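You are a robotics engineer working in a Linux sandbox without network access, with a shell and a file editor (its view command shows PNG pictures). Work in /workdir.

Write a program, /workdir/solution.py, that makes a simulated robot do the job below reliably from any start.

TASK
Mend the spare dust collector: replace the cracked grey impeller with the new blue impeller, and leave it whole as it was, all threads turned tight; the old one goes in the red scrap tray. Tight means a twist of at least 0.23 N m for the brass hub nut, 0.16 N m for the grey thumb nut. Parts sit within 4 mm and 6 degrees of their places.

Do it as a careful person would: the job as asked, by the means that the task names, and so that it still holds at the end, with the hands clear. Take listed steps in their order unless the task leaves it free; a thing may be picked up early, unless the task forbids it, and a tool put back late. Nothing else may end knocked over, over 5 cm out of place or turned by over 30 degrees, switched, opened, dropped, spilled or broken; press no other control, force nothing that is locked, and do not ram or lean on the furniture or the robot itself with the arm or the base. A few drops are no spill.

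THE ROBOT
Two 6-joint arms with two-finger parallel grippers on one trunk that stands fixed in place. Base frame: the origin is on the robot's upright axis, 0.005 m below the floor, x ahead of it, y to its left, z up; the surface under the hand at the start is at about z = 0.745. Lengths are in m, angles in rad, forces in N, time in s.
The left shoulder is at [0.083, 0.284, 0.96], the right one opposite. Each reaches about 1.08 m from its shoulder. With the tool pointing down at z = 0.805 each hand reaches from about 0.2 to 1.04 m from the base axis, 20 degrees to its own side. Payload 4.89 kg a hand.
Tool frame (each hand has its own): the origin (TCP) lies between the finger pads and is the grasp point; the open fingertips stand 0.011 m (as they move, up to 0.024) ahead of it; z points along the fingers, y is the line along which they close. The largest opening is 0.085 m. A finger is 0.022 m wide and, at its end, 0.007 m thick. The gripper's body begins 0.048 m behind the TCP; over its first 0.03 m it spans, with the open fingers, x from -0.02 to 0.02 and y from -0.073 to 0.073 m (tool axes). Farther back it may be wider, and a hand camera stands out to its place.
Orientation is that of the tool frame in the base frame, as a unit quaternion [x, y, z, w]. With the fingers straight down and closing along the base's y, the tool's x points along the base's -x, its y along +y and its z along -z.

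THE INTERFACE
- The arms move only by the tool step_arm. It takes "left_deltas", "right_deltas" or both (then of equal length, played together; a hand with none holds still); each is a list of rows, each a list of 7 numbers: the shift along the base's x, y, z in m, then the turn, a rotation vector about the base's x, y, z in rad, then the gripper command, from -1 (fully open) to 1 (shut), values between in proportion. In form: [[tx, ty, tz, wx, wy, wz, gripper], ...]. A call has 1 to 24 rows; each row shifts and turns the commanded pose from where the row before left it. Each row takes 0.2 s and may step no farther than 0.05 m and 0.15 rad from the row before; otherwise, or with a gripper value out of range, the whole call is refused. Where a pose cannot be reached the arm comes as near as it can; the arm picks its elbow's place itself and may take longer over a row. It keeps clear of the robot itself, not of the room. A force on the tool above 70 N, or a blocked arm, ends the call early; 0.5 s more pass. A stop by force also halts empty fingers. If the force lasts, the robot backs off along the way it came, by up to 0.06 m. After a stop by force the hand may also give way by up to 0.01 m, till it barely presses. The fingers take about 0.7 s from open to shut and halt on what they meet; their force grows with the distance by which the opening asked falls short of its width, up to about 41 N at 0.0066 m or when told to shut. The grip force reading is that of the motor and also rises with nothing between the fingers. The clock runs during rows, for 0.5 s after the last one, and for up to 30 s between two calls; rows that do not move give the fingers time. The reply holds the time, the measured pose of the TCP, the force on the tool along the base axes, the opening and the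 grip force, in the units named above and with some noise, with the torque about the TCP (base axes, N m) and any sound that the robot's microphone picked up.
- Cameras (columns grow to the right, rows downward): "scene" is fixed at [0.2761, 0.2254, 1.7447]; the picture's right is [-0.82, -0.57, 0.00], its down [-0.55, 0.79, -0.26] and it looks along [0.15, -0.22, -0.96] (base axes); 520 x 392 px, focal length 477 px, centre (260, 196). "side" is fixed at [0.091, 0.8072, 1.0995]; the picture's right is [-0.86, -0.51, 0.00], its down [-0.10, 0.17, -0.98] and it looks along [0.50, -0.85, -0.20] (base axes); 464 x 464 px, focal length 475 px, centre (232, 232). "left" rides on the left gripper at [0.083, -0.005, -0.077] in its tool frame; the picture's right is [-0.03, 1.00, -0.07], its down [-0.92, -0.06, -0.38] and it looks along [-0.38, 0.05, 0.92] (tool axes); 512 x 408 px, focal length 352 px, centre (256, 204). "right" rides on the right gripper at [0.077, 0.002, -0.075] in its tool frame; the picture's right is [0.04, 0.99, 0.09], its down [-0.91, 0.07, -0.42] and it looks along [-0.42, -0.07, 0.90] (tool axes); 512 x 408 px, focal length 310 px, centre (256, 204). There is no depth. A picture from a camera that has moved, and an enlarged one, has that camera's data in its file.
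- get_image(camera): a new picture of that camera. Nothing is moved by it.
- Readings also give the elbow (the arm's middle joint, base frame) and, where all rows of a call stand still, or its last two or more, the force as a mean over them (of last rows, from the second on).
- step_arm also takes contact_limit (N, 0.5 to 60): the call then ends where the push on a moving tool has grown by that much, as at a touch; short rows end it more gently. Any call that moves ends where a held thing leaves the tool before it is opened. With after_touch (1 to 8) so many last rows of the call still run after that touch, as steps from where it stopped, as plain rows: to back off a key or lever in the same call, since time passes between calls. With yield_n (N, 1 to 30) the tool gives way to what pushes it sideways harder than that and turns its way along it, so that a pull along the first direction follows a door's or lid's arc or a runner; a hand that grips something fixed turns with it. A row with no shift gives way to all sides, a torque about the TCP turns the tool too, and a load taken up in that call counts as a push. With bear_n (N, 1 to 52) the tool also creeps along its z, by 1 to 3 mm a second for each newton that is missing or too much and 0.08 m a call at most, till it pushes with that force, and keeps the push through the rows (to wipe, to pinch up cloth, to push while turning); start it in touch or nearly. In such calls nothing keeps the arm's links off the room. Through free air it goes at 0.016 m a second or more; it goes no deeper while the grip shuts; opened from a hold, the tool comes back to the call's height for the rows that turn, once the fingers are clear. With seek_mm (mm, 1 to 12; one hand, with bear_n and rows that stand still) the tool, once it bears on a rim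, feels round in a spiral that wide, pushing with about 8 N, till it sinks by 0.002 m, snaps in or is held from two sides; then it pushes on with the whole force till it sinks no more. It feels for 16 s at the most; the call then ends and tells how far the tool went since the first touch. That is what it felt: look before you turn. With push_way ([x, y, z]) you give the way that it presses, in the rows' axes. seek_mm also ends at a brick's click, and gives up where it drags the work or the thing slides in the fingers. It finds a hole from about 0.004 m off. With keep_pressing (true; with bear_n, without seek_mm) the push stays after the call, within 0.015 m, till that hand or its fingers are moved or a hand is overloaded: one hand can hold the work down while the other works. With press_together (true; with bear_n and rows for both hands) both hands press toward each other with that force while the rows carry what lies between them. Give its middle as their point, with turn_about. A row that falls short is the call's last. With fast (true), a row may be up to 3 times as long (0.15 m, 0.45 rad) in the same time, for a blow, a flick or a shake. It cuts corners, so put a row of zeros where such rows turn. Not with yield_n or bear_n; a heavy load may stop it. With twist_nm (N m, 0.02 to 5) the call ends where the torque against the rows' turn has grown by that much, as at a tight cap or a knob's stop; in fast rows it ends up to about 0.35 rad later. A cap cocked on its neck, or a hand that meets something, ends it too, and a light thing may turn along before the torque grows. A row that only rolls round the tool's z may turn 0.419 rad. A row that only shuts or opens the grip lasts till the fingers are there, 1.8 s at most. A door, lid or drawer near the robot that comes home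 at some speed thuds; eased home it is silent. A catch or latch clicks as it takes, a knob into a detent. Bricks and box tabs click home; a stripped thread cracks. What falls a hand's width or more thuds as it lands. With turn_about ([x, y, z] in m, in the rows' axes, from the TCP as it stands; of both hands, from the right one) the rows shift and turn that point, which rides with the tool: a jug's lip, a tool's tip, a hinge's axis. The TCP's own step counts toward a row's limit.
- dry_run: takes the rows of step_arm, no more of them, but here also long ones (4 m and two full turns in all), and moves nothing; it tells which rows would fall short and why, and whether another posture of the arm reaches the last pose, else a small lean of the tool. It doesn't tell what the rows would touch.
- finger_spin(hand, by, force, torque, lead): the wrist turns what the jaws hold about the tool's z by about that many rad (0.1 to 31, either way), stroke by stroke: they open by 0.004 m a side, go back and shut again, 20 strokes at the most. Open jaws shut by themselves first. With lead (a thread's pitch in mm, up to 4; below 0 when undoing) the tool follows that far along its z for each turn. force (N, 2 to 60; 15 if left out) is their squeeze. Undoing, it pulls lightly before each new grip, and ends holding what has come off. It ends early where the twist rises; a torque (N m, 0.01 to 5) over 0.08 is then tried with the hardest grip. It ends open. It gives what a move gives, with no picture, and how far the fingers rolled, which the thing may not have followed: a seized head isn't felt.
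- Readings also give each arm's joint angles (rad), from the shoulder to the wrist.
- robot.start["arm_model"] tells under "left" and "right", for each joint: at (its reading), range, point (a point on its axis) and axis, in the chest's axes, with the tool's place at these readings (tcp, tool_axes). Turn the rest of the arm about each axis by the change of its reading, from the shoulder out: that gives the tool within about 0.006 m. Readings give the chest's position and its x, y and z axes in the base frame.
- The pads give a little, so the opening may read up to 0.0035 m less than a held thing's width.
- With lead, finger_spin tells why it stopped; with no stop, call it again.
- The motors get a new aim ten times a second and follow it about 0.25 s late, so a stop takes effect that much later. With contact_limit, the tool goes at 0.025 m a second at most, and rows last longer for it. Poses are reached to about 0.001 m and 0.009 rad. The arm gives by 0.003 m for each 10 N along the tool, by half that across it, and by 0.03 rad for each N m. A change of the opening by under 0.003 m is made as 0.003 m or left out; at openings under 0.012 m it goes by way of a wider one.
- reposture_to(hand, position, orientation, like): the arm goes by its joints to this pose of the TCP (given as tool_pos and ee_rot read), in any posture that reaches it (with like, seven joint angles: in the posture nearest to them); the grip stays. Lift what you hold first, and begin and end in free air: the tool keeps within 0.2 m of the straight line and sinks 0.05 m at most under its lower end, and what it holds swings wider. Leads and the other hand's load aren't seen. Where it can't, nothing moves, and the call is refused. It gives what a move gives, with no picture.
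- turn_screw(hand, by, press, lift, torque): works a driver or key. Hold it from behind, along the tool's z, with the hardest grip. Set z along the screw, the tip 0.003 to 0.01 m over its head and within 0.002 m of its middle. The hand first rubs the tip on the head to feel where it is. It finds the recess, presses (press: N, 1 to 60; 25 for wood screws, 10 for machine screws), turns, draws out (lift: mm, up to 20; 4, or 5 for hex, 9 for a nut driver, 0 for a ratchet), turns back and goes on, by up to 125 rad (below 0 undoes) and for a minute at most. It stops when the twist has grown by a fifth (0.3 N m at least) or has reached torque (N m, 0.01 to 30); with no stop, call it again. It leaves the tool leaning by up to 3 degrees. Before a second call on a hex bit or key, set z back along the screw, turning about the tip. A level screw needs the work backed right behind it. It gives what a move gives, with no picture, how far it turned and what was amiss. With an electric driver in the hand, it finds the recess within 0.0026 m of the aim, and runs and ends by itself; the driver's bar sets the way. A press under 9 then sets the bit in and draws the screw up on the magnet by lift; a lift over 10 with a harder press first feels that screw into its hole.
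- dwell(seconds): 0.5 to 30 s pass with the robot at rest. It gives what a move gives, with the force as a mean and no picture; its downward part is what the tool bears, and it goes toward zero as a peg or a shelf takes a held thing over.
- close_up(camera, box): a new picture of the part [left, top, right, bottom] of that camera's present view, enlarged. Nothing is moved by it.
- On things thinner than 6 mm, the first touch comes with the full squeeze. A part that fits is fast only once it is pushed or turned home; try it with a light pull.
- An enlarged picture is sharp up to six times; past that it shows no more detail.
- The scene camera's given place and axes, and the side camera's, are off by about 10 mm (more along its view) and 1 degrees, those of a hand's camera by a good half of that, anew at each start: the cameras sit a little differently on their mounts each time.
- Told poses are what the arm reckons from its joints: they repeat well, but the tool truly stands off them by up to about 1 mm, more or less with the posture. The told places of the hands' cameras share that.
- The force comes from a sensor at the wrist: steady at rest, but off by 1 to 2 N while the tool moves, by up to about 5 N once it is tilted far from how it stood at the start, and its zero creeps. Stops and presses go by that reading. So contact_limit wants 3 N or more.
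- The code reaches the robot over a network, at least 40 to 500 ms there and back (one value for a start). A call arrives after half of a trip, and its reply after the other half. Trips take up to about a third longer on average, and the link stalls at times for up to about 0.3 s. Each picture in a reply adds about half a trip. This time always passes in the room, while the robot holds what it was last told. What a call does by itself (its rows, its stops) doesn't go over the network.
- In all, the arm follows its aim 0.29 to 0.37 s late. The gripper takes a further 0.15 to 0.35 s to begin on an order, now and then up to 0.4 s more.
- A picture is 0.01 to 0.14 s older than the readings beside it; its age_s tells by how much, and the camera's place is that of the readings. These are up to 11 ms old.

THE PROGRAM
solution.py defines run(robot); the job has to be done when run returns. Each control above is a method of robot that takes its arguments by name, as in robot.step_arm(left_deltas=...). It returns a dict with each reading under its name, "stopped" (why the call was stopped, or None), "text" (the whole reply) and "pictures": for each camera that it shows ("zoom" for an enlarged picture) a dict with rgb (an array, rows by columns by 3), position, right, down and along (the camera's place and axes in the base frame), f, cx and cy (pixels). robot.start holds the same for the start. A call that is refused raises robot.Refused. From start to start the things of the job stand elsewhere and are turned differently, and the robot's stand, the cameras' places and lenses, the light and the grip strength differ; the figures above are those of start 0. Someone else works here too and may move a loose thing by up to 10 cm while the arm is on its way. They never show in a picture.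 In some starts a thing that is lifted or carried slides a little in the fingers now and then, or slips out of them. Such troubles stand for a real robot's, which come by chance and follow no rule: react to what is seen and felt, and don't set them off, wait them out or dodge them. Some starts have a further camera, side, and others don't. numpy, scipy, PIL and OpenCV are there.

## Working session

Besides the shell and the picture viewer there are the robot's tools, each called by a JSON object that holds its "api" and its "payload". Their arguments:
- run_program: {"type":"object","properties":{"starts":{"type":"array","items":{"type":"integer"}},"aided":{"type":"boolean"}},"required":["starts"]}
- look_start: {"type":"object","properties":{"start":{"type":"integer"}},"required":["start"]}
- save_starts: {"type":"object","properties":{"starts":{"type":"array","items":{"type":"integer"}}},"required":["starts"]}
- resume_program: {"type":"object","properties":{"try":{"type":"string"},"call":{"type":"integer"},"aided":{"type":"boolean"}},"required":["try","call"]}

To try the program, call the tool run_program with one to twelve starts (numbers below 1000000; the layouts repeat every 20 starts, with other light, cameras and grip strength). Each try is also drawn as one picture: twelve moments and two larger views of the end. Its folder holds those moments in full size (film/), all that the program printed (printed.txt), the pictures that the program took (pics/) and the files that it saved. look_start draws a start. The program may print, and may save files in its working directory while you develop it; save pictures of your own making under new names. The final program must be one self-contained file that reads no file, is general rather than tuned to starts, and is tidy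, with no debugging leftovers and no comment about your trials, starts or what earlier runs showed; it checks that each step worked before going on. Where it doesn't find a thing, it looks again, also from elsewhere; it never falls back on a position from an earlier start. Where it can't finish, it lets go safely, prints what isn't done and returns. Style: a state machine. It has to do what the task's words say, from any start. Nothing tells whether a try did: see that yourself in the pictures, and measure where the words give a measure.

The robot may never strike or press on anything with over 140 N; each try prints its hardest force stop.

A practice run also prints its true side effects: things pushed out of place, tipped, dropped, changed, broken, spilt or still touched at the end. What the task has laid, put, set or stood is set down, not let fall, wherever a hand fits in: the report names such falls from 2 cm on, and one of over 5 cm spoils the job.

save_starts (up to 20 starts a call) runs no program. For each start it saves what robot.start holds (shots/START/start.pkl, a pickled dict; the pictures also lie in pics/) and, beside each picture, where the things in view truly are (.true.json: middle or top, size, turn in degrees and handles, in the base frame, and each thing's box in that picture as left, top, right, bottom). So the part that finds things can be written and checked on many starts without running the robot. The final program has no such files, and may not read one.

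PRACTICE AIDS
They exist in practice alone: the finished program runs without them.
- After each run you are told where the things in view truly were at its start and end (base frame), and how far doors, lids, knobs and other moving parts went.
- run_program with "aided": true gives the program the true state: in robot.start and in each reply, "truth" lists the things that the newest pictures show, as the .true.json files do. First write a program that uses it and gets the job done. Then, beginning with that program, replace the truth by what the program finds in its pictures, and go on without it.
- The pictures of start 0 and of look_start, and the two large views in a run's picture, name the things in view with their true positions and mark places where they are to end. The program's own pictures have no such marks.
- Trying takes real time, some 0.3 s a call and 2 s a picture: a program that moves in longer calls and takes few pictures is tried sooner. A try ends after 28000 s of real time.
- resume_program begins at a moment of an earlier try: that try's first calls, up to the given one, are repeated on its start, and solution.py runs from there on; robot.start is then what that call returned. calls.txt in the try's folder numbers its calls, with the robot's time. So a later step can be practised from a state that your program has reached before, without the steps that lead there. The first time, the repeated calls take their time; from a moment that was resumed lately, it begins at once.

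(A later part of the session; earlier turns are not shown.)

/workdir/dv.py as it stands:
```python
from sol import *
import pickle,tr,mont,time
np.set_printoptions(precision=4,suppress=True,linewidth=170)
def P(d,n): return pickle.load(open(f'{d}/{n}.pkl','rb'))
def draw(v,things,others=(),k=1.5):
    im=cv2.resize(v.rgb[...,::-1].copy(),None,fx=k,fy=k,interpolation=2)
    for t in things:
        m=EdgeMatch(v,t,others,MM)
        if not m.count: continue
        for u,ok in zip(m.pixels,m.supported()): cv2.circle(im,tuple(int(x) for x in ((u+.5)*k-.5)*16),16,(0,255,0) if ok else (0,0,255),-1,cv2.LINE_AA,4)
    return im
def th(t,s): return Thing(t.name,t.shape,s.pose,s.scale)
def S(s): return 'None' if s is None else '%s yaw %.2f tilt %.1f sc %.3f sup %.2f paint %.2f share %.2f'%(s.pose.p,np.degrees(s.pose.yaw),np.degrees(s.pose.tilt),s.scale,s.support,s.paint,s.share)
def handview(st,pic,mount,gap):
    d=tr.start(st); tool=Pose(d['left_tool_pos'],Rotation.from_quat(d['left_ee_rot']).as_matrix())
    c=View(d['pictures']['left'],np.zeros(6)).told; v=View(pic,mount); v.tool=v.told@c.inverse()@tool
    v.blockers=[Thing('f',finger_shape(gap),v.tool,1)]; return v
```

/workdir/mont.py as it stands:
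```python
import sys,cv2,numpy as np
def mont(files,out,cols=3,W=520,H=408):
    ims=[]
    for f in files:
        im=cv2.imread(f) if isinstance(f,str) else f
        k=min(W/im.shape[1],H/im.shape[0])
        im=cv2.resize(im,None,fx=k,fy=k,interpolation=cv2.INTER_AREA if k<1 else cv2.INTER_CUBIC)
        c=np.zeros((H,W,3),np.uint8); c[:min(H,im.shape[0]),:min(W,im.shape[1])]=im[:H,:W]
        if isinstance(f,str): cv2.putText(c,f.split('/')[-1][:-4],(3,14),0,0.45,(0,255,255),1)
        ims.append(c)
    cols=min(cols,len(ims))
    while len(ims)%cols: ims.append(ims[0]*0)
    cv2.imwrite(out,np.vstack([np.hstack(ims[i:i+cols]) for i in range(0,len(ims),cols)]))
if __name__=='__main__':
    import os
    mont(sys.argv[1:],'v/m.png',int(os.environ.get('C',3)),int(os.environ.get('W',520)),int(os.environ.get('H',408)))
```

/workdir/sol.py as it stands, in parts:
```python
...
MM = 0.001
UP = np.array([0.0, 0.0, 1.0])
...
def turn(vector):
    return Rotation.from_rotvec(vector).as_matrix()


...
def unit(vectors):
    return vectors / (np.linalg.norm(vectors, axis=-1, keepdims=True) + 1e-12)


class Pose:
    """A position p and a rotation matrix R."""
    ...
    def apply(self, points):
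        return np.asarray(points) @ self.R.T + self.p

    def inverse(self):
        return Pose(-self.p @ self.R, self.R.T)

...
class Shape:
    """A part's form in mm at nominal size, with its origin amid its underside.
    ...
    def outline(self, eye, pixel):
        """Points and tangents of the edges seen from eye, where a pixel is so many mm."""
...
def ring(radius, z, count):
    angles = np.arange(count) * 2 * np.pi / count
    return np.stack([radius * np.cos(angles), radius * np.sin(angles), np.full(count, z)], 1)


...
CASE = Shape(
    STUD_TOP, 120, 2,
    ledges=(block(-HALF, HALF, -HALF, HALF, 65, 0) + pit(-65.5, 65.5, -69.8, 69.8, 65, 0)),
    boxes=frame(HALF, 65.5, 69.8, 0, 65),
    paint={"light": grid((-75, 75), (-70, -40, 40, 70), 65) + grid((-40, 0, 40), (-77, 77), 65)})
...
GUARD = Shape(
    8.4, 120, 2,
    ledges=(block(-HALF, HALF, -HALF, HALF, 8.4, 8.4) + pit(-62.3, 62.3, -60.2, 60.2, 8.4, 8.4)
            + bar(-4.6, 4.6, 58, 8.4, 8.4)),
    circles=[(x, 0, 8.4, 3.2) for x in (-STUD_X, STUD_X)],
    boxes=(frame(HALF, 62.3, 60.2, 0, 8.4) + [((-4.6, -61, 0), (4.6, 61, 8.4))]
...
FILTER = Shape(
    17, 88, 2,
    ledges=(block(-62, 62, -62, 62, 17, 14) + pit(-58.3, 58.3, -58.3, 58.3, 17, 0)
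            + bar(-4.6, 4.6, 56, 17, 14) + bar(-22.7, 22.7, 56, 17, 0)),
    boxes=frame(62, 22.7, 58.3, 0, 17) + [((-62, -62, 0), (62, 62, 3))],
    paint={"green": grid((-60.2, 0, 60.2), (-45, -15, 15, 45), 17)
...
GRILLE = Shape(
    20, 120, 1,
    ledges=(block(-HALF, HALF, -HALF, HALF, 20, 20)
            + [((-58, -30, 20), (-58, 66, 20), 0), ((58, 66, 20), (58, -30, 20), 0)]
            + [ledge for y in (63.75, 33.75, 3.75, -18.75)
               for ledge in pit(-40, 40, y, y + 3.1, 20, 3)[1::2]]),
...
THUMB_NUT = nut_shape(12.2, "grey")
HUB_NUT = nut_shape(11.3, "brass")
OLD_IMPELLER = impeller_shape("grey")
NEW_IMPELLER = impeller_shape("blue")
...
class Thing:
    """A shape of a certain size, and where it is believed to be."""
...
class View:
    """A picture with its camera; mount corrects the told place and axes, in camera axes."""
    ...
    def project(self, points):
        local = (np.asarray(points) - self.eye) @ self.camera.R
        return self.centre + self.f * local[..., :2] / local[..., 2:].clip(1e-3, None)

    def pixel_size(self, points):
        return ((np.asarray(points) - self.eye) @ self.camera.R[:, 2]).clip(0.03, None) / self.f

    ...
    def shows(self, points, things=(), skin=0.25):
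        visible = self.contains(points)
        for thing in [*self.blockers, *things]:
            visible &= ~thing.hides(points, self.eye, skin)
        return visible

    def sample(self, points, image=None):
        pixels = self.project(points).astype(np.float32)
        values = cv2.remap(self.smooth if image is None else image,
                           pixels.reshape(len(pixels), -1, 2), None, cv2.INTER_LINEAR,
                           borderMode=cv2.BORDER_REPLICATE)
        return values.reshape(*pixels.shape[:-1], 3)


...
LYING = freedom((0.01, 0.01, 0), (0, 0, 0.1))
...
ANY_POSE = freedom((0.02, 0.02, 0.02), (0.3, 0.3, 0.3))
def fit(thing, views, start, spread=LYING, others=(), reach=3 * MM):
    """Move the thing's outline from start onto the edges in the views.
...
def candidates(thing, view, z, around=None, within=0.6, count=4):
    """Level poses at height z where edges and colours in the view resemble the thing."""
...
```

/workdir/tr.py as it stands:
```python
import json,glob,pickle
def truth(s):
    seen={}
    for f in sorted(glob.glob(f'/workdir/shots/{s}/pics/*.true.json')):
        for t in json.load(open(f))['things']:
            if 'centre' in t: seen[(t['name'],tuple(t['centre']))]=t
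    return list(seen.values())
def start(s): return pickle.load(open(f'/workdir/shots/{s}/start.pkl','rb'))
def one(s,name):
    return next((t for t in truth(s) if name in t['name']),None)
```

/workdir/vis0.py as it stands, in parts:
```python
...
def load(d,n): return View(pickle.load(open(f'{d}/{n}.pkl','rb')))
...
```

```bash
cd /workdir
cat > t6.py <<'E'
from dv import *
import sys
cal=pickle.load(open('cal.pkl','rb'))
def gapof(d,name):
    return {'nutpark0':.036,'nutpark1':.036,'grillepark':.05,'filter':.05,'guard':.014,'open':.036,'filterpark':.014,'guardpark':.018,'pad2':.029,'filterg1':.008,'guardg1':.008}.get(name,.085)
ims=[]
for st in (20,27):
    d=f'runs/009_start{st}'; mount,sc,gp,yaw=cal[st]; z0=gp[2]-0.0742*sc
    for name,sh,z,sp,tn in (('cal5',THUMB_NUT,.0943,LYING,'thumb'),('nutpark0',THUMB_NUT,0,LYING,'thumb'),('grillepark',GRILLE,0,LYING,'grille'),('filter',FILTER,.074,LYING,'filter'),('filter',GUARD,.0656,LYING,'guard'),('guard',GUARD,.0656,LYING,'guard'),('open',CASE,0,LYING,'case'),('open',HUB_NUT,.0433,LYING,'hub'),('open',OLD_IMPELLER,.023,LYING,'cracked'),('filterpark',FILTER,0,LYING,'filter'),('guardpark',GUARD,0,LYING,'guard'),('cal3' if st==20 else 'cal1',NEW_IMPELLER,0,LYING,'blue')):
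        p=P(d,name); v=handview(st,p,mount,gapof(d,name)); t=Thing(tn,sh,None,sc)
        t0=time.time(); cs=candidates(t,v,z0+z*sc); ss=[fit(t,[v],c,sp) for c in cs]; s=max(ss,key=lambda s:s.score)
        print(st,name,tn,S(s),np.round([s.score for s in ss],2),'%.1fs'%(time.time()-t0)); 
        a=fit(t,[v],s.pose,ANY_POSE); print('       any',S(a))
        print('       T',[(n['centre'],n['yaw'],n['foot_top_z']) for n in p['truth'] if tn in n['name'] and 'centre' in n and 'goal' not in n['name']])
        if st==int(sys.argv[1]): ims.append(draw(v,[th(t,s)],k=1))
cv2.imwrite('v/m.png',np.vstack([np.hstack(ims[i:i+4]) for i in (0,4,8)]))
E
python3 t6.py 27
```

```text
20 cal5 thumb [0.5857 0.1202 0.8391] yaw 0.00 tilt 0.0 sc 1.000 sup 0.89 paint 1.00 share 1.00 [0.84 0.89 0.38 0.38] 0.3s
       any [0.5857 0.1203 0.84  ] yaw 0.00 tilt 3.6 sc 1.000 sup 0.94 paint 1.00 share 1.00
       T [([0.475, 0.216, 0.845], -41.0, [0.839, 0.852]), ([0.585, 0.12, 0.845], -41.0, [0.839, 0.852])]
20 nutpark0 thumb [0.3597 0.1978 0.7448] yaw 0.00 tilt 0.0 sc 1.000 sup 0.93 paint 1.00 share 1.00 [0.93 0.13 0.19 0.2 ] 0.1s
       any [0.3601 0.1978 0.7448] yaw 0.00 tilt 3.3 sc 1.000 sup 0.93 paint 1.00 share 1.00
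       T [([0.359, 0.198, 0.751], -59.0, [0.745, 0.757]), ([0.585, 0.12, 0.845], -41.0, [0.839, 0.852])]
20 grillepark grille [0.5315 0.4185 0.7448] yaw -41.04 tilt 0.0 sc 1.000 sup 0.98 paint 1.00 share 0.98 [0.98 0.18 0.15 0.16] 0.4s
       any [0.5313 0.4184 0.7454] yaw -41.06 tilt 0.3 sc 1.000 sup 0.97 paint 1.00 share 0.98
       T [([0.531, 0.418, 0.765], -41.0, [0.745, 0.784])]
20 filter filter [0.5304 0.1681 0.8188] yaw 138.82 tilt 0.0 sc 1.000 sup 1.00 paint 1.00 share 0.88 [1.   0.39 0.35 0.38] 0.2s
       any [0.5305 0.1683 0.8181] yaw 138.80 tilt 0.2 sc 1.000 sup 1.00 paint 1.00 share 0.88
       T [([0.53, 0.168, 0.828], -41.0, [0.819, 0.836])]
20 filter guard [0.5304 0.1682 0.8104] yaw 138.87 tilt 0.0 sc 1.000 sup 0.64 paint 0.75 share 0.88 [0.64 0.44 0.44 0.34] 0.2s
       any [0.5304 0.1682 0.8091] yaw 138.83 tilt 0.1 sc 1.000 sup 0.69 paint 0.69 share 0.89
       T [([0.53, 0.168, 0.817], -41.0, [0.811, 0.823])]
20 guard guard [0.5304 0.1685 0.8104] yaw 138.84 tilt 0.0 sc 1.000 sup 0.89 paint 1.00 share 0.90 [0.89 0.68 0.48 0.53] 0.2s
       any [0.5305 0.1685 0.8096] yaw 138.83 tilt 0.1 sc 1.000 sup 0.89 paint 1.00 share 0.89
       T [([0.53, 0.168, 0.817], -41.0, [0.811, 0.823])]
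20 open case [0.5303 0.1683 0.7448] yaw 138.79 tilt 0.0 sc 1.000 sup 0.85 paint 1.00 share 0.85 [0.85 0.4  0.35 0.34] 0.2s
       any [0.5305 0.1682 0.7439] yaw 138.78 tilt 0.1 sc 1.000 sup 0.93 paint 1.00 share 0.86
       T [([0.53, 0.168, 0.797], -41.0, [0.745, 0.849])]
20 open hub [0.5301 0.1676 0.7881] yaw 0.00 tilt 0.0 sc 1.000 sup 0.90 paint 0.71 share 1.00 [0.87 0.1  0.08 0.08] 0.4s
       any [0.5315 0.1693 0.7839] yaw 0.00 tilt 4.5 sc 1.000 sup 0.98 paint 0.71 share 1.00
       T [([0.53, 0.168, 0.794], -41.0, [0.788, 0.799])]
20 open cracked [0.53   0.1675 0.7678] yaw 33.49 tilt 0.0 sc 1.000 sup 0.41 paint 0.56 share 1.00 [0.33 0.14 0.23 0.2 ] 0.3s
       any [0.5304 0.1652 0.7689] yaw 31.83 tilt 5.6 sc 1.000 sup 0.41 paint 0.56 share 1.00
       T [([0.532, 0.166, 0.778], -41.0, [0.768, 0.788])]
20 filterpark filter [0.4311 0.6275 0.7448] yaw 138.89 tilt 0.0 sc 1.000 sup 0.99 paint 1.00 share 0.86 [0.99 0.28 0.28 0.25] 0.2s
       any [0.4313 0.6276 0.7439] yaw 138.90 tilt 0.0 sc 1.000 sup 1.00 paint 1.00 share 0.86
       T [([0.431, 0.627, 0.754], -41.0, [0.745, 0.762])]
20 guardpark guard [0.6909 0.6282 0.7448] yaw 138.92 tilt 0.0 sc 1.000 sup 0.92 paint 1.00 share 0.89 [0.92 0.68 0.68 0.49] 0.2s
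       any [0.6909 0.6282 0.7438] yaw 138.92 tilt 0.1 sc 1.000 sup 0.93 paint 1.00 share 0.89
       T [([0.691, 0.628, 0.751], -41.0, [0.745, 0.757])]
20 cal3 blue [0.6266 0.0808 0.7448] yaw 30.45 tilt 0.0 sc 1.000 sup 0.36 paint 0.00 share 1.00 [0.09 0.09 0.06 0.07] 0.4s
       any [0.6316 0.0762 0.7365] yaw 31.46 tilt 1.9 sc 1.000 sup 0.36 paint 0.00 share 1.00
       T [([0.35, -0.072, 0.755], 127.0, [0.745, 0.766])]
27 cal5 thumb [0.6487 0.2095 0.8442] yaw 0.00 tilt 0.0 sc 1.062 sup 0.88 paint 1.00 share 1.00 [0.88 0.88 0.45 0.49] 0.3s
       any [0.6483 0.2094 0.8459] yaw 0.00 tilt 4.1 sc 1.062 sup 0.94 paint 1.00 share 1.00
       T [([0.648, 0.21, 0.85], -125.0, [0.844, 0.856]), ([0.559, 0.083, 0.85], -125.0, [0.844, 0.856])]
27 nutpark0 thumb [0.4308 0.1767 0.7441] yaw 0.00 tilt 0.0 sc 1.062 sup 0.95 paint 1.00 share 1.00 [0.95 0.41 0.31 0.45] 0.2s
       any [0.4305 0.1768 0.7454] yaw 0.00 tilt 2.6 sc 1.062 sup 0.96 paint 1.00 share 1.00
       T [([0.431, 0.177, 0.75], -174.0, [0.743, 0.756]), ([0.559, 0.084, 0.85], -124.0, [0.844, 0.856])]
27 grillepark grille [0.6042 0.3975 0.7441] yaw -125.09 tilt 0.0 sc 1.062 sup 0.99 paint 1.00 share 0.97 [0.99 0.5  0.76 0.16] 0.5s
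       any [0.6042 0.3975 0.7442] yaw -125.04 tilt 0.3 sc 1.062 sup 0.99 paint 1.00 share 0.97
       T [([0.604, 0.397, 0.764], -125.0, [0.743, 0.785])]
27 filter filter [0.6032 0.1476 0.8226] yaw 55.10 tilt 0.0 sc 1.062 sup 1.00 paint 1.00 share 0.86 [1.   0.37 0.38 0.36] 0.2s
       any [0.6034 0.1475 0.8222] yaw 55.09 tilt 0.1 sc 1.062 sup 1.00 paint 1.00 share 0.86
       T [([0.603, 0.148, 0.831], -125.0, [0.822, 0.84])]
27 filter guard [0.6035 0.1479 0.8137] yaw 55.18 tilt 0.0 sc 1.062 sup 0.64 paint 0.62 share 0.83 [0.56 0.39 0.37 0.44] 0.2s
       any [0.6037 0.148  0.8134] yaw 55.10 tilt 0.7 sc 1.062 sup 0.70 paint 0.62 share 0.84
       T [([0.603, 0.148, 0.82], -125.0, [0.813, 0.826])]
27 guard guard [0.6032 0.1475 0.8137] yaw 55.07 tilt 0.0 sc 1.062 sup 0.93 paint 1.00 share 0.82 [0.93 0.75 0.57 0.4 ] 0.2s
       any [0.6033 0.1474 0.8131] yaw 55.08 tilt 0.1 sc 1.062 sup 0.93 paint 1.00 share 0.82
       T [([0.603, 0.148, 0.82], -125.0, [0.813, 0.826])]
27 open case [0.6034 0.1476 0.7441] yaw 55.07 tilt 0.0 sc 1.062 sup 0.90 paint 1.00 share 0.78 [0.9  0.34 0.26 0.14] 0.2s
       any [0.6037 0.1476 0.7433] yaw 55.02 tilt 0.1 sc 1.062 sup 0.93 paint 1.00 share 0.78
       T [([0.603, 0.148, 0.799], -125.0, [0.743, 0.854])]
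27 open hub [0.603  0.1479 0.79  ] yaw 0.00 tilt 0.0 sc 1.062 sup 0.98 paint 0.71 share 1.00 [0.95 0.24 0.06 0.13] 0.5s
       any [0.6037 0.1473 0.789 ] yaw 0.00 tilt 3.1 sc 1.062 sup 0.96 paint 0.71 share 1.00
       T [([0.603, 0.148, 0.795], -125.0, [0.789, 0.801])]
27 open cracked [ 0.8444 -0.0103  0.7685] yaw 69.22 tilt 0.0 sc 1.062 sup 0.23 paint 0.94 share 0.95 [0.23 0.2  0.16 0.15] 0.3s
       any [ 0.8474 -0.0123  0.7666] yaw 68.98 tilt 0.6 sc 1.062 sup 0.22 paint 0.94 share 0.95
       T [([0.601, 0.146, 0.778], -125.0, [0.767, 0.789])]
27 filterpark filter [0.5039 0.6078 0.7441] yaw 54.92 tilt 0.0 sc 1.062 sup 1.00 paint 1.00 share 0.87 [1.   0.31 0.35 0.26] 0.2s
       any [0.5041 0.6077 0.7434] yaw 54.94 tilt 0.2 sc 1.062 sup 1.00 paint 1.00 share 0.86
       T [([0.503, 0.607, 0.752], -125.0, [0.743, 0.761])]
27 guardpark guard [0.764  0.608  0.7441] yaw 54.96 tilt 0.0 sc 1.062 sup 0.98 paint 1.00 share 0.85 [0.98 0.49 0.35 0.35] 0.3s
       any [0.7641 0.6079 0.7435] yaw 54.98 tilt 0.3 sc 1.062 sup 0.98 paint 1.00 share 0.85
       T [([0.764, 0.608, 0.75], -125.0, [0.743, 0.756])]
27 cal1 blue [ 0.4921 -0.2498  0.7441] yaw 5.70 tilt 0.0 sc 1.062 sup 0.26 paint 0.81 share 0.89 [0.26 0.16 0.16 0.25] 0.6s
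       any [ 0.4928 -0.2463  0.7484] yaw 9.29 tilt 2.0 sc 1.062 sup 0.32 paint 0.69 share 0.88
       T [([0.486, -0.26, 0.754], 10.0, [0.743, 0.765])]
```

View /workdir/v/m.png

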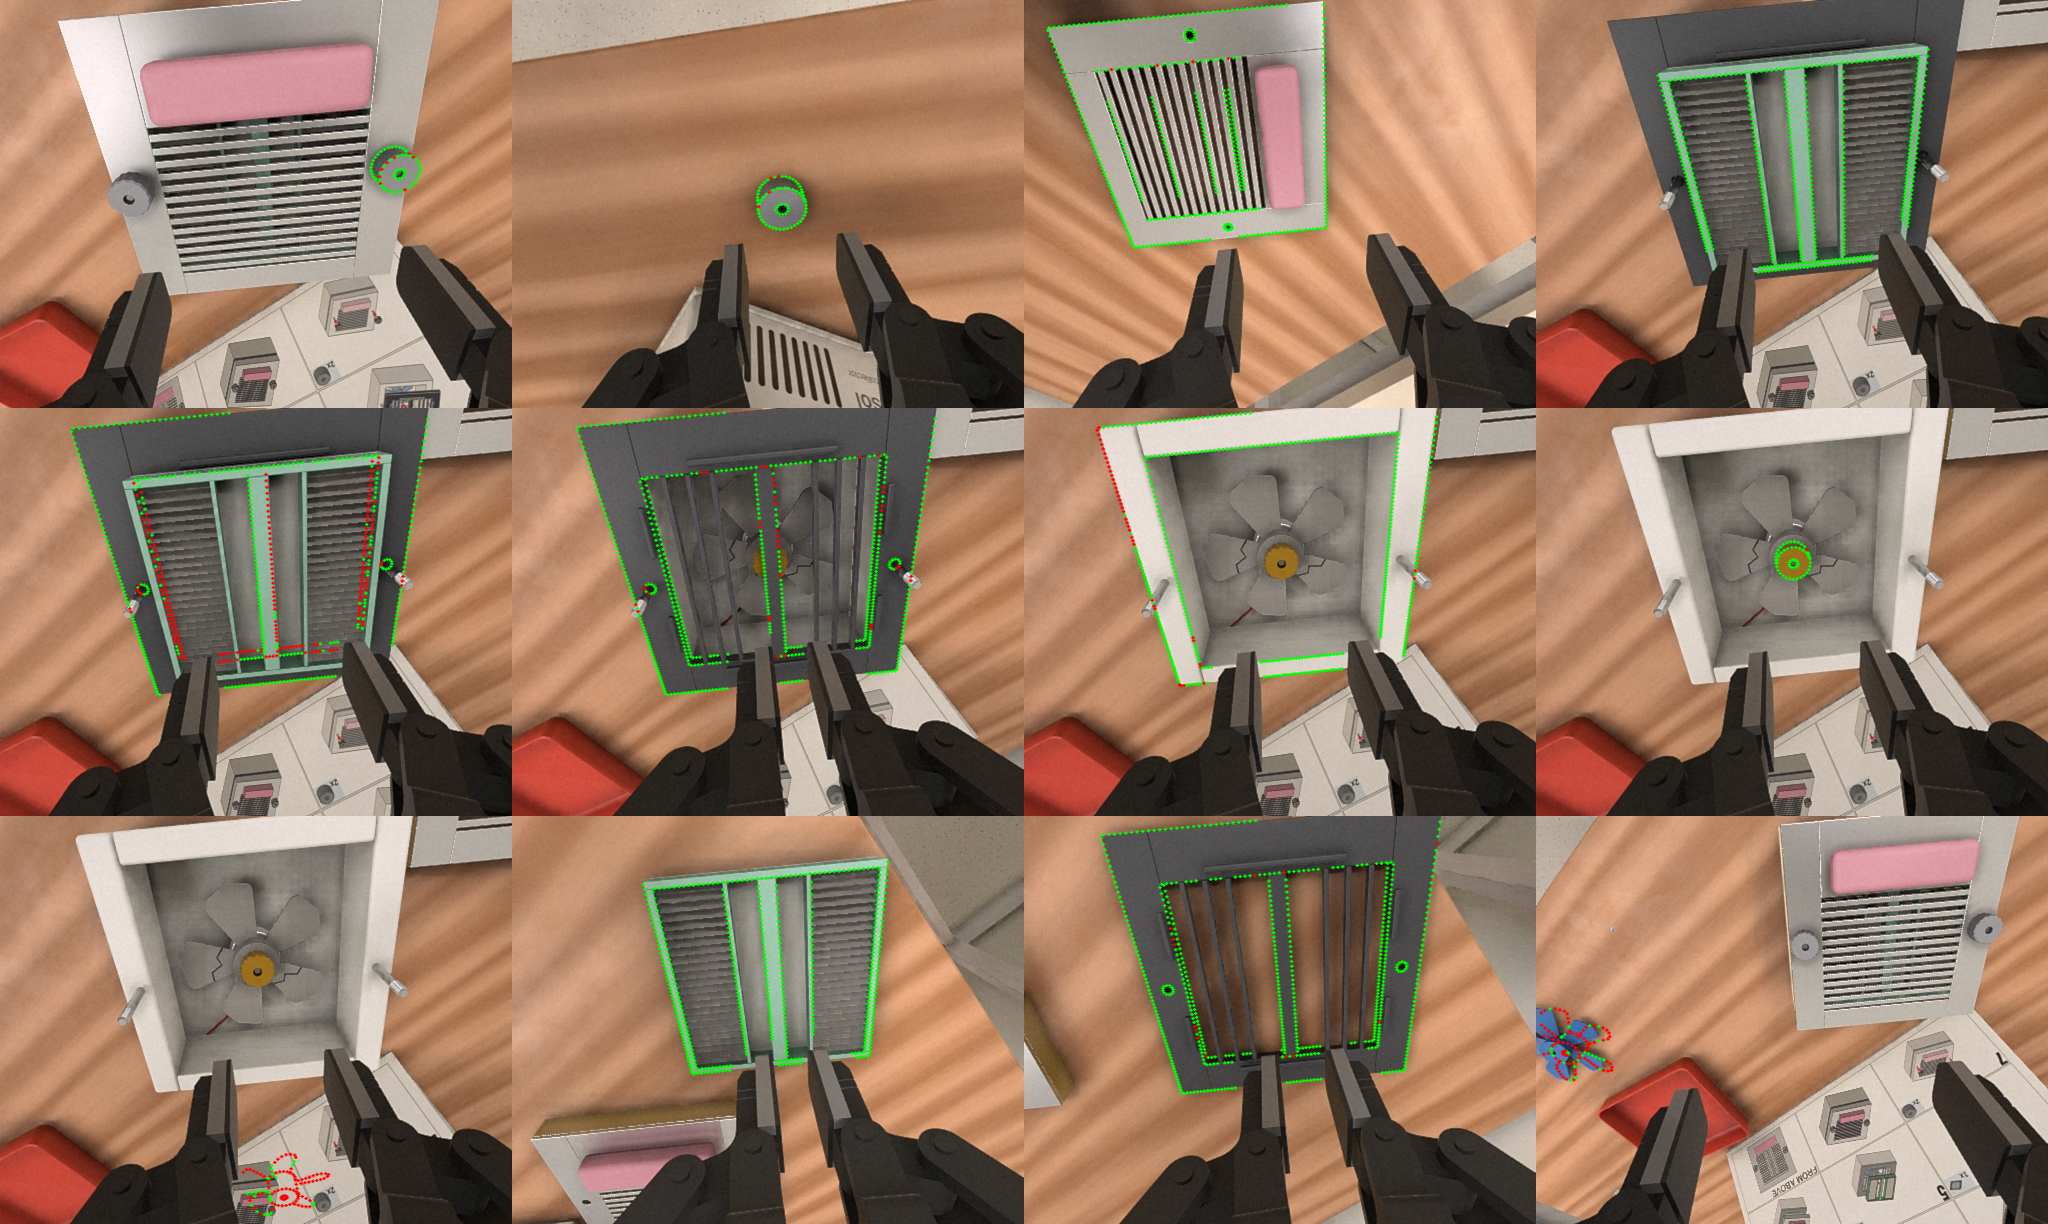

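```bash
cd /workdir; C=4 W=480 H=382 python3 mont.py runs/008_start4/{intray,nohubz,emptyz,impheld,hubheld,empty1,nohub1,openz}.png; python3 - <<'E'
import tr
for s in range(20):
    c=tr.one(s,'case'); b=tr.one(s,'blue'); t=tr.one(s,'tray'); n=tr.one(s,'thumb')
    print(s,c['size'][0],b and (b['size'],b['tilt']),t and t['size'],n and n['size'])
E
```

```text
0 0.169 ([0.103, 0.104, 0.021], 0) [0.149, 0.149, 0.031] [0.022, 0.022, 0.012]
1 0.174 ([0.106, 0.107, 0.021], 0) [0.155, 0.155, 0.032] [0.023, 0.023, 0.013]
2 0.17 ([0.104, 0.105, 0.021], 0) [0.155, 0.155, 0.029] [0.023, 0.023, 0.012]
3 0.169 ([0.103, 0.104, 0.021], 0) [0.155, 0.155, 0.032] [0.023, 0.023, 0.012]
4 0.174 ([0.106, 0.107, 0.021], 0) [0.158, 0.158, 0.03] [0.023, 0.023, 0.013]
5 0.178 ([0.108, 0.11, 0.022], 0) [0.149, 0.149, 0.032] [0.024, 0.024, 0.013]
6 0.172 ([0.105, 0.106, 0.021], 0) [0.16, 0.16, 0.029] [0.023, 0.023, 0.012]
7 0.179 ([0.109, 0.11, 0.022], 0) [0.161, 0.161, 0.031] [0.024, 0.024, 0.013]
8 0.177 ([0.108, 0.109, 0.022], 0) [0.165, 0.165, 0.029] [0.024, 0.024, 0.013]
9 0.175 ([0.106, 0.108, 0.021], 0) [0.158, 0.158, 0.029] [0.023, 0.023, 0.013]
10 0.172 ([0.104, 0.106, 0.021], 0) [0.168, 0.168, 0.031] [0.023, 0.023, 0.012]
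11 0.18 ([0.109, 0.111, 0.022], 0) [0.155, 0.155, 0.028] [0.024, 0.024, 0.013]
12 0.169 ([0.103, 0.104, 0.021], 0) [0.158, 0.158, 0.03] [0.022, 0.022, 0.012]
13 0.178 ([0.108, 0.109, 0.022], 0) [0.151, 0.151, 0.03] [0.024, 0.024, 0.013]
14 0.167 ([0.101, 0.103, 0.02], 0) [0.169, 0.169, 0.028] [0.022, 0.022, 0.012]
15 0.177 ([0.107, 0.109, 0.022], 0) None [0.024, 0.024, 0.013]
16 0.179 ([0.109, 0.11, 0.022], 0) [0.162, 0.162, 0.029] [0.024, 0.024, 0.013]
17 0.177 ([0.108, 0.109, 0.022], 0) [0.151, 0.151, 0.028] [0.024, 0.024, 0.013]
18 0.177 ([0.108, 0.109, 0.022], 0) [0.169, 0.169, 0.028] [0.024, 0.024, 0.013]
19 0.179 ([0.109, 0.11, 0.022], 0) [0.155, 0.155, 0.029] [0.024, 0.024, 0.013]
```

View /workdir/v/m.png

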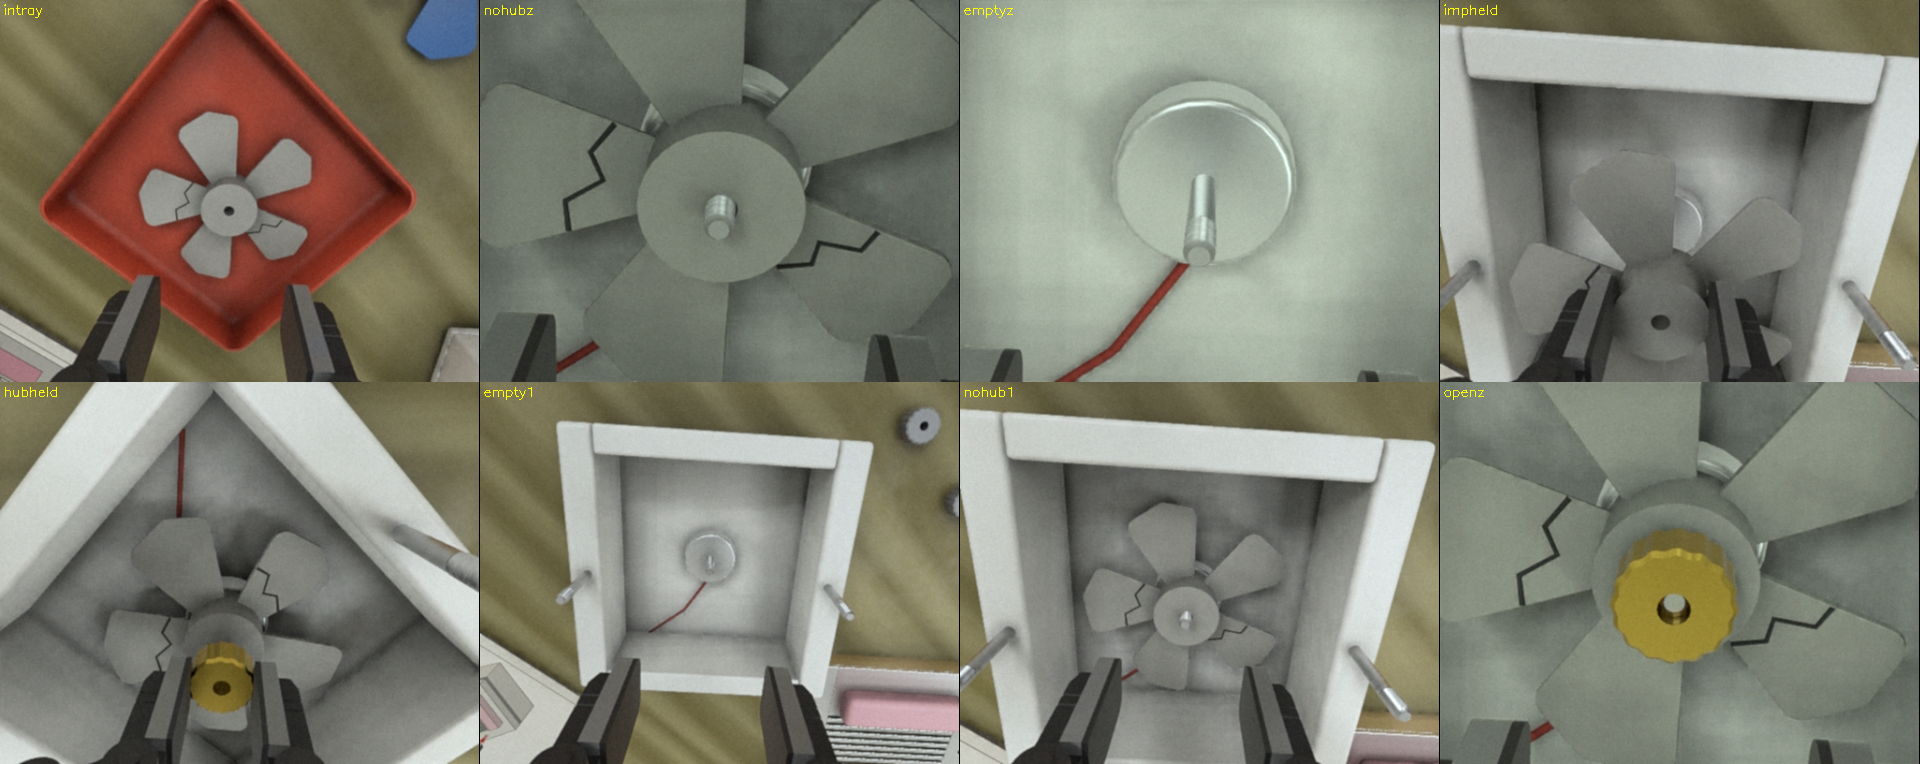

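```bash
cd /workdir; cat > t7.py <<'E'
from dv import *
from scipy.optimize import minimize
cal=pickle.load(open('cal.pkl','rb'))
st=4; d='runs/008_start4'; mount,sc,gp,yaw=cal[st]; z0=gp[2]-0.0742*sc
def shp(q):
    w0,r1,w1,r2,w2,zc,k,rh,h,rb=q
    blade=np.array([(17.5,-w0,zc-k*w0),(r1,-w1,zc-k*w1),(r2,-w2,zc-k*w2),(r2,w2,zc+k*w2),(r1,w1,zc+k*w1),(17.5,w0,zc+k*w0)])
    blades=[blade@turn(j*2*np.pi/5*UP).T for j in range(5)]
    return Shape(h,55,5,cylinders=[(0,0,0,h,rh)],circles=[(0,0,h,rb)],ledges=[(a,b,0) for e in blades for a,b in zip(e,e[1:])])
names=[('intray',.004),('nohub0',.023*sc),('nohub1',.023*sc),('nohubz',.023*sc)]
vs=[];ps=[]
for n,z in names:
    p=P(d,n); v=View(p,mount); vs.append(v)
    T=[t for t in p['truth'] if t['name'].startswith('cracked')][0]; print(T['centre'],T['yaw'],T['foot_top_z'],z0+z)
    t=Thing('o',OLD_IMPELLER,None,sc); y=np.radians(T['yaw']); c=np.array(T['centre'])-0.0025*np.array([np.cos(y),np.sin(y),0])
    s=fit(t,[v],Pose([*c[:2],z0+z],yaw=y)); ps.append([*s.pose.p,s.pose.yaw]); print(S(s))
def grads(v,sig):
    px=float(v.pixel_size(np.array(ps[vs.index(v)][:3]))); g=cv2.GaussianBlur(v.tone,(0,0),max(.5,sig*MM/px))
    gx,gy=np.gradient(g,axis=1),np.gradient(g,axis=0); k=max(.9,sig*MM/px); return gx*k,gy*k
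x=np.array([6.9,45,15,54,5,10,0.4,15.8,20.7,3.1,0,0,0,0,0,0])
def things(x):
    sh=shp(x[:10])
    return [Thing('o',sh,Pose(np.array(p[:3])+[*(x[10:12] if i==0 else x[13:15])*MM,0],yaw=p[3]+(x[12] if i==0 else x[15])*.02),sc) for i,p in enumerate([ps[0]]+[ps[2]]*3)]
def cost(x):
    c=0
    for v,t,(gx,gy) in zip(vs,things(x),G):
        l,tg=t.shape.outline(t.pose.inverse().apply(v.eye)/t.mm,0.3); pts=t.pose.apply(l*t.mm); ok=v.shows(pts,[t]); pts=pts[ok]
        a=unit(v.project(pts+1e-4*tg[ok]@t.pose.R.T)-v.project(pts)); m=np.linalg.norm(v.sample(pts,gx)*-a[:,1:]+v.sample(pts,gy)*a[:,:1],axis=1)
        c-=np.mean(m/(m+0.3))
    return c
best=None
for k0 in (-.4,.4):
    y=x.copy(); y[6]=k0
    for sig in (1.2,.6,.25):
        G=[grads(v,sig) for v in vs]; r=minimize(cost,y,method='Powell',options=dict(maxfev=1200,xtol=.02),bounds=[(a-b,a+b) for a,b in zip(y,[2,2,2,2,2,3,.2,.6,1,.5,1,1,2,1,1,2])]); y=r.x; print(k0,sig,r.fun,y.round(2))
    if best is None or r.fun<best[0]: best=(r.fun,y)
ims=[cv2.resize(draw(v,[t],k=1.5),(768,612)) for v,t in zip(vs,things(best[1]))]
cv2.imwrite('v/m.png',np.vstack([np.hstack(ims[:2]),np.hstack(ims[2:])]))
E
python3 t7.py
```

```text
[0.622, -0.192, 0.745] -44.0 [0.735, 0.756] 0.734542148998864
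[ 0.6195 -0.1896  0.7345] yaw -40.98 tilt 0.0 sc 1.034 sup 0.45 paint 1.00 share 1.00
[0.566, 0.113, 0.764] -44.0 [0.754, 0.775] 0.7543242200664163
[0.5631 0.1151 0.7543] yaw -47.40 tilt 0.0 sc 1.034 sup 0.49 paint 1.00 share 1.00
[0.566, 0.113, 0.764] -44.0 [0.754, 0.775] 0.7543242200664163
[0.5627 0.1148 0.7543] yaw -41.70 tilt 0.0 sc 1.034 sup 0.48 paint 1.00 share 1.00
[0.566, 0.113, 0.764] -44.0 [0.754, 0.775] 0.7543242200664163
[0.5629 0.1153 0.7543] yaw -47.49 tilt 0.0 sc 1.034 sup 0.52 paint 1.00 share 0.80
-0.4 1.2 -2.5223629013414506 [ 8.68 46.93 15.31 52.16  5.49 12.75 -0.21 15.77 21.6   2.61 -0.6  -0.41 -1.61 -0.03 -0.09 -1.41]
-0.4 0.6 -2.3544354690956015 [ 8.95 46.78 16.71 52.21  4.83 11.28 -0.01 15.68 22.54  2.39 -0.7  -0.69 -2.66 -0.38 -0.38 -2.6 ]
-0.4 0.25 -2.561978698511962 [ 8.39 46.45 17.02 52.81  2.86 10.39  0.19 15.64 23.46  2.65 -0.61 -0.57 -2.91 -0.83 -0.58 -2.48]
0.4 1.2 -2.8287946579787935 [ 8.5  46.06 16.67 52.82  6.    7.98  0.22 15.81 20.94  2.61  0.11  0.34 -1.99  0.16  0.1  -1.99]
0.4 0.6 -2.645052184241858 [ 8.48 46.6  17.   53.15  4.66  8.2   0.24 15.9  21.13  2.13  0.03  0.09 -2.96  0.04  0.12 -2.57]
0.4 0.25 -2.598402476061322 [ 8.36 46.68 17.19 53.29  4.17  8.03  0.24 15.89 21.35  2.48  0.06  0.1  -2.96 -0.02  0.17 -2.54]
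```

View /workdir/v/m.png

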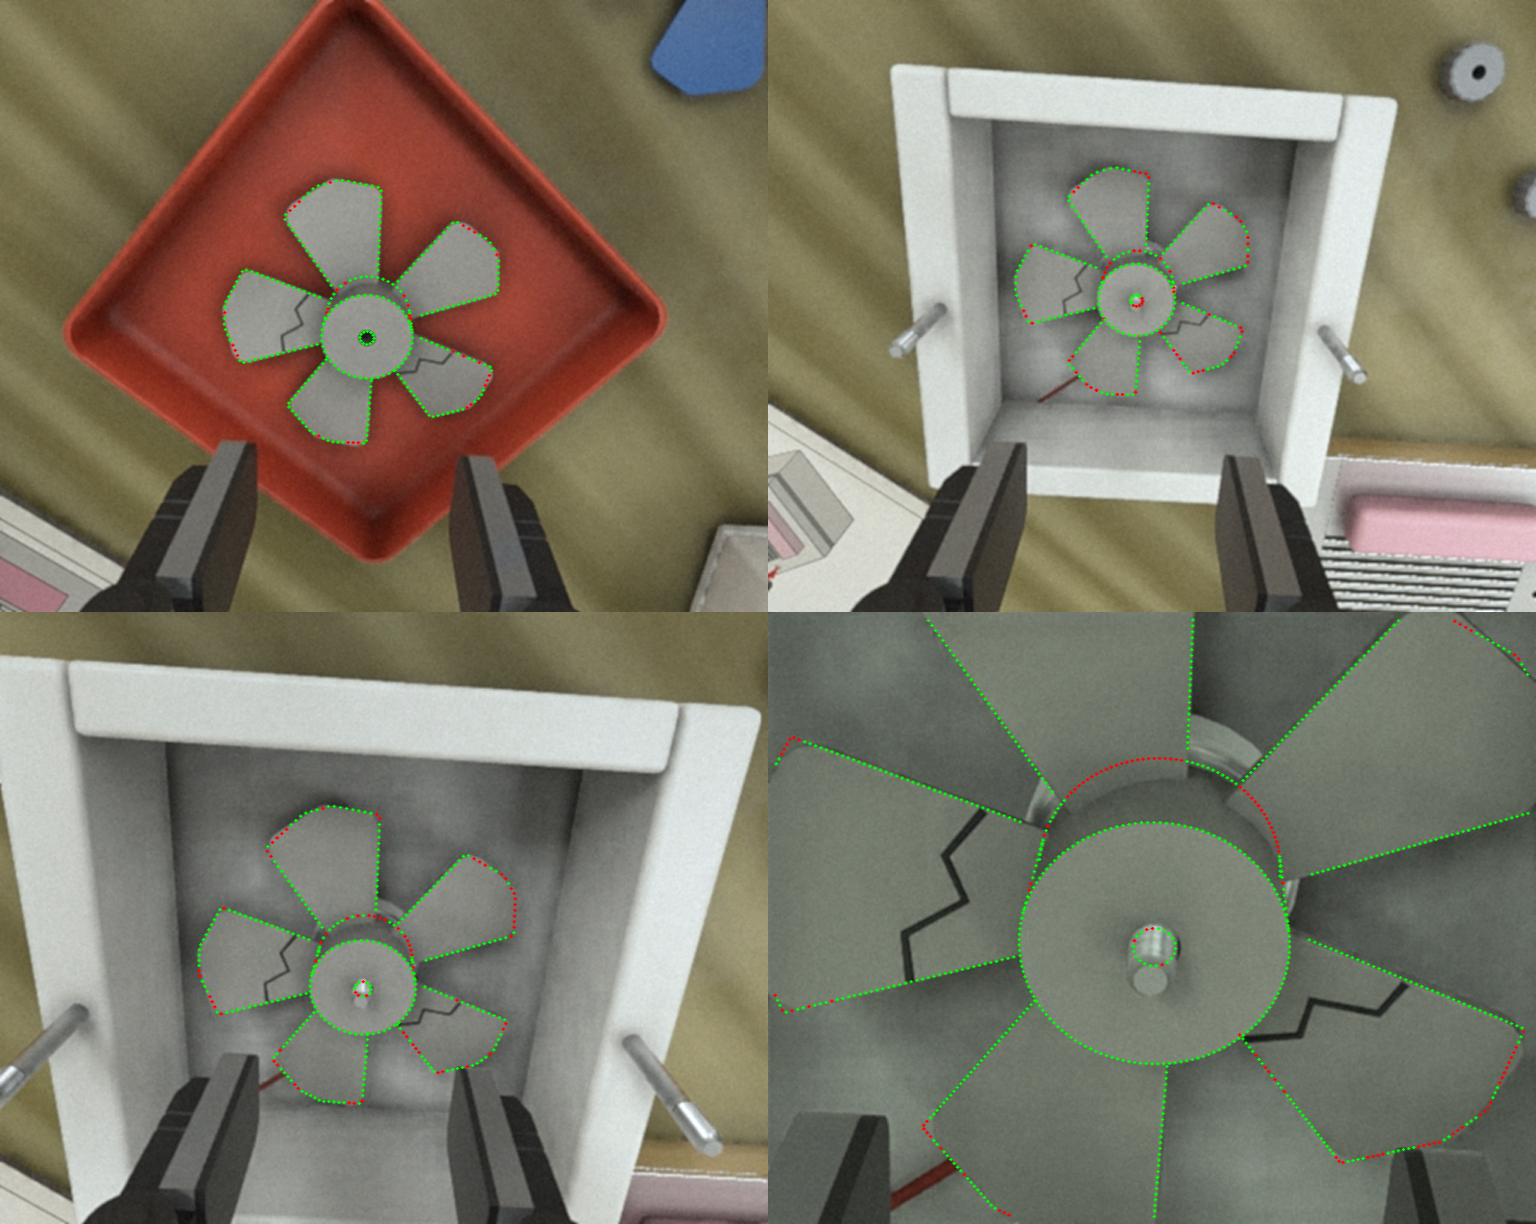

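```bash
cd /workdir; python3 - <<'E'
s=open('t7.py').read()
s=s[:s.index("x=np.array([6.9")]
s+='''
def shp(q):
    y0,r1,y1,r2,y2,r3,y3,r4,y4,y5,zc,k=q
    blade=np.array([(r,y,zc+k*y) for r,y in ((17.5,y0),(r1,y1),(r2,y2),(r3,y3),(r4,y4),(17.5,y5))])
    blades=[blade@turn(j*2*np.pi/5*UP).T for j in range(5)]
    return Shape(20.8,55,5,cylinders=[(0,0,8,20.8,15.9)],circles=[(0,0,20.8,2.8)],ledges=[(a,b,0) for e in blades for a,b in zip(e,e[1:])])
x=np.array([-8.4,46.5,-17,53.3,-4.5,53.3,4.5,46.5,17,8.4,8,.24,0,0,-2.9,0,0,-2.5])
def things(x):
    sh=shp(x[:12])
    return [Thing('o',sh,Pose(np.array(p[:3])+[*(x[12:14] if i==0 else x[15:17])*MM,0],yaw=p[3]+(x[14] if i==0 else -2.2)*.02),sc) for i,p in enumerate([ps[0]]+[ps[2]]*3)]
def cost(x):
    c=0
    for v,t,(gx,gy) in zip(vs,things(x),G):
        L=np.array([(a,b) for a,b,_ in t.shape.ledges]); u=np.linspace(.12,.88,12)[:,None,None]
        l=np.vstack([(L[:,0]*(1-u)+L[:,1]*u).reshape(-1,3),ring(15.9,20.8,60)]); tg=np.vstack([np.tile(unit(L[:,1]-L[:,0]),(12,1)),ring(1,0,60)[:,[1,0,2]]*(-1,1,0)])
        pts=t.pose.apply(l*t.mm); ok=v.shows(pts,[t])
        a=unit(v.project(pts+1e-4*tg@t.pose.R.T)-v.project(pts)); m=ok*np.linalg.norm(v.sample(pts,gx)*-a[:,1:]+v.sample(pts,gy)*a[:,:1],axis=1)
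        c-=np.mean(m/(m+0.3))
    return c
y=x
for sig in (.8,.4,.2,.2):
    G=[grads(v,sig) for v in vs]; r=minimize(cost,y,method='Powell',options=dict(maxfev=2500,xtol=.02),bounds=[(a-b,a+b) for a,b in zip(y,[1.5]*11+[.1,.5,.5,1,.5,.5,1])]); y=r.x; print(sig,r.fun,y.round(2))
ims=[cv2.resize(draw(v,[t],k=1.5),(640,510)) for v,t in zip(vs,things(y))]
c=things(y)[1].pose.p
print('hub',c)
for n,u in (('nohubz',None),('emptyz',None)):
    v=View(P(d,n),mount); im=cv2.resize(v.rgb[...,::-1].copy(),None,fx=4,fy=4,interpolation=2)
    for z in (48,50,52):
        for q in v.project(ring(1.8*MM*sc,z0+z*MM*sc,24)+[*c[:2],0]): cv2.circle(im,tuple(int(a) for a in (q+.5)*4),1,(0,0,255) if z==50 else (255,0,0),-1)
    q=(v.project(np.array([*c[:2],z0+.048]))*4).astype(int); ims.append(cv2.resize(im[q[1]-153:q[1]+153,q[0]-192:q[0]+192],(640,510)))
cv2.imwrite('v/m.png',np.vstack([np.hstack([ims[0],ims[3]]),np.hstack(ims[4:])]))
'''
open('t8.py','w').write(s)
E
python3 t8.py | tail -6
```

```text
[0.5629 0.1153 0.7543] yaw -47.49 tilt 0.0 sc 1.034 sup 0.52 paint 1.00 share 0.80
0.8 -2.610024930358411 [ -8.56  46.01 -17.43  53.76  -3.26  52.51   4.91  47.9   16.94   8.46   8.09   0.24   0.08   0.13  -2.7    0.16   0.12  -1.51]
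0.4 -2.532759826284537 [ -8.54  46.3  -17.42  54.12  -2.34  52.43   4.66  48.37  17.18   8.4    7.87   0.23   0.15   0.2   -2.8    0.2    0.25  -0.52]
0.2 -2.526096028587699 [ -8.55  46.34 -17.48  54.14  -2.34  52.4    4.81  48.38  17.31   8.23   7.86   0.23   0.14   0.19  -2.79   0.16   0.32   0.47]
0.2 -2.5262339980791286 [ -8.54  46.32 -17.48  54.15  -2.33  52.4    4.86  48.4   17.31   8.24   7.83   0.23   0.16   0.22  -2.78   0.18   0.33   1.46]
hub [0.5628 0.1151 0.7543]
```

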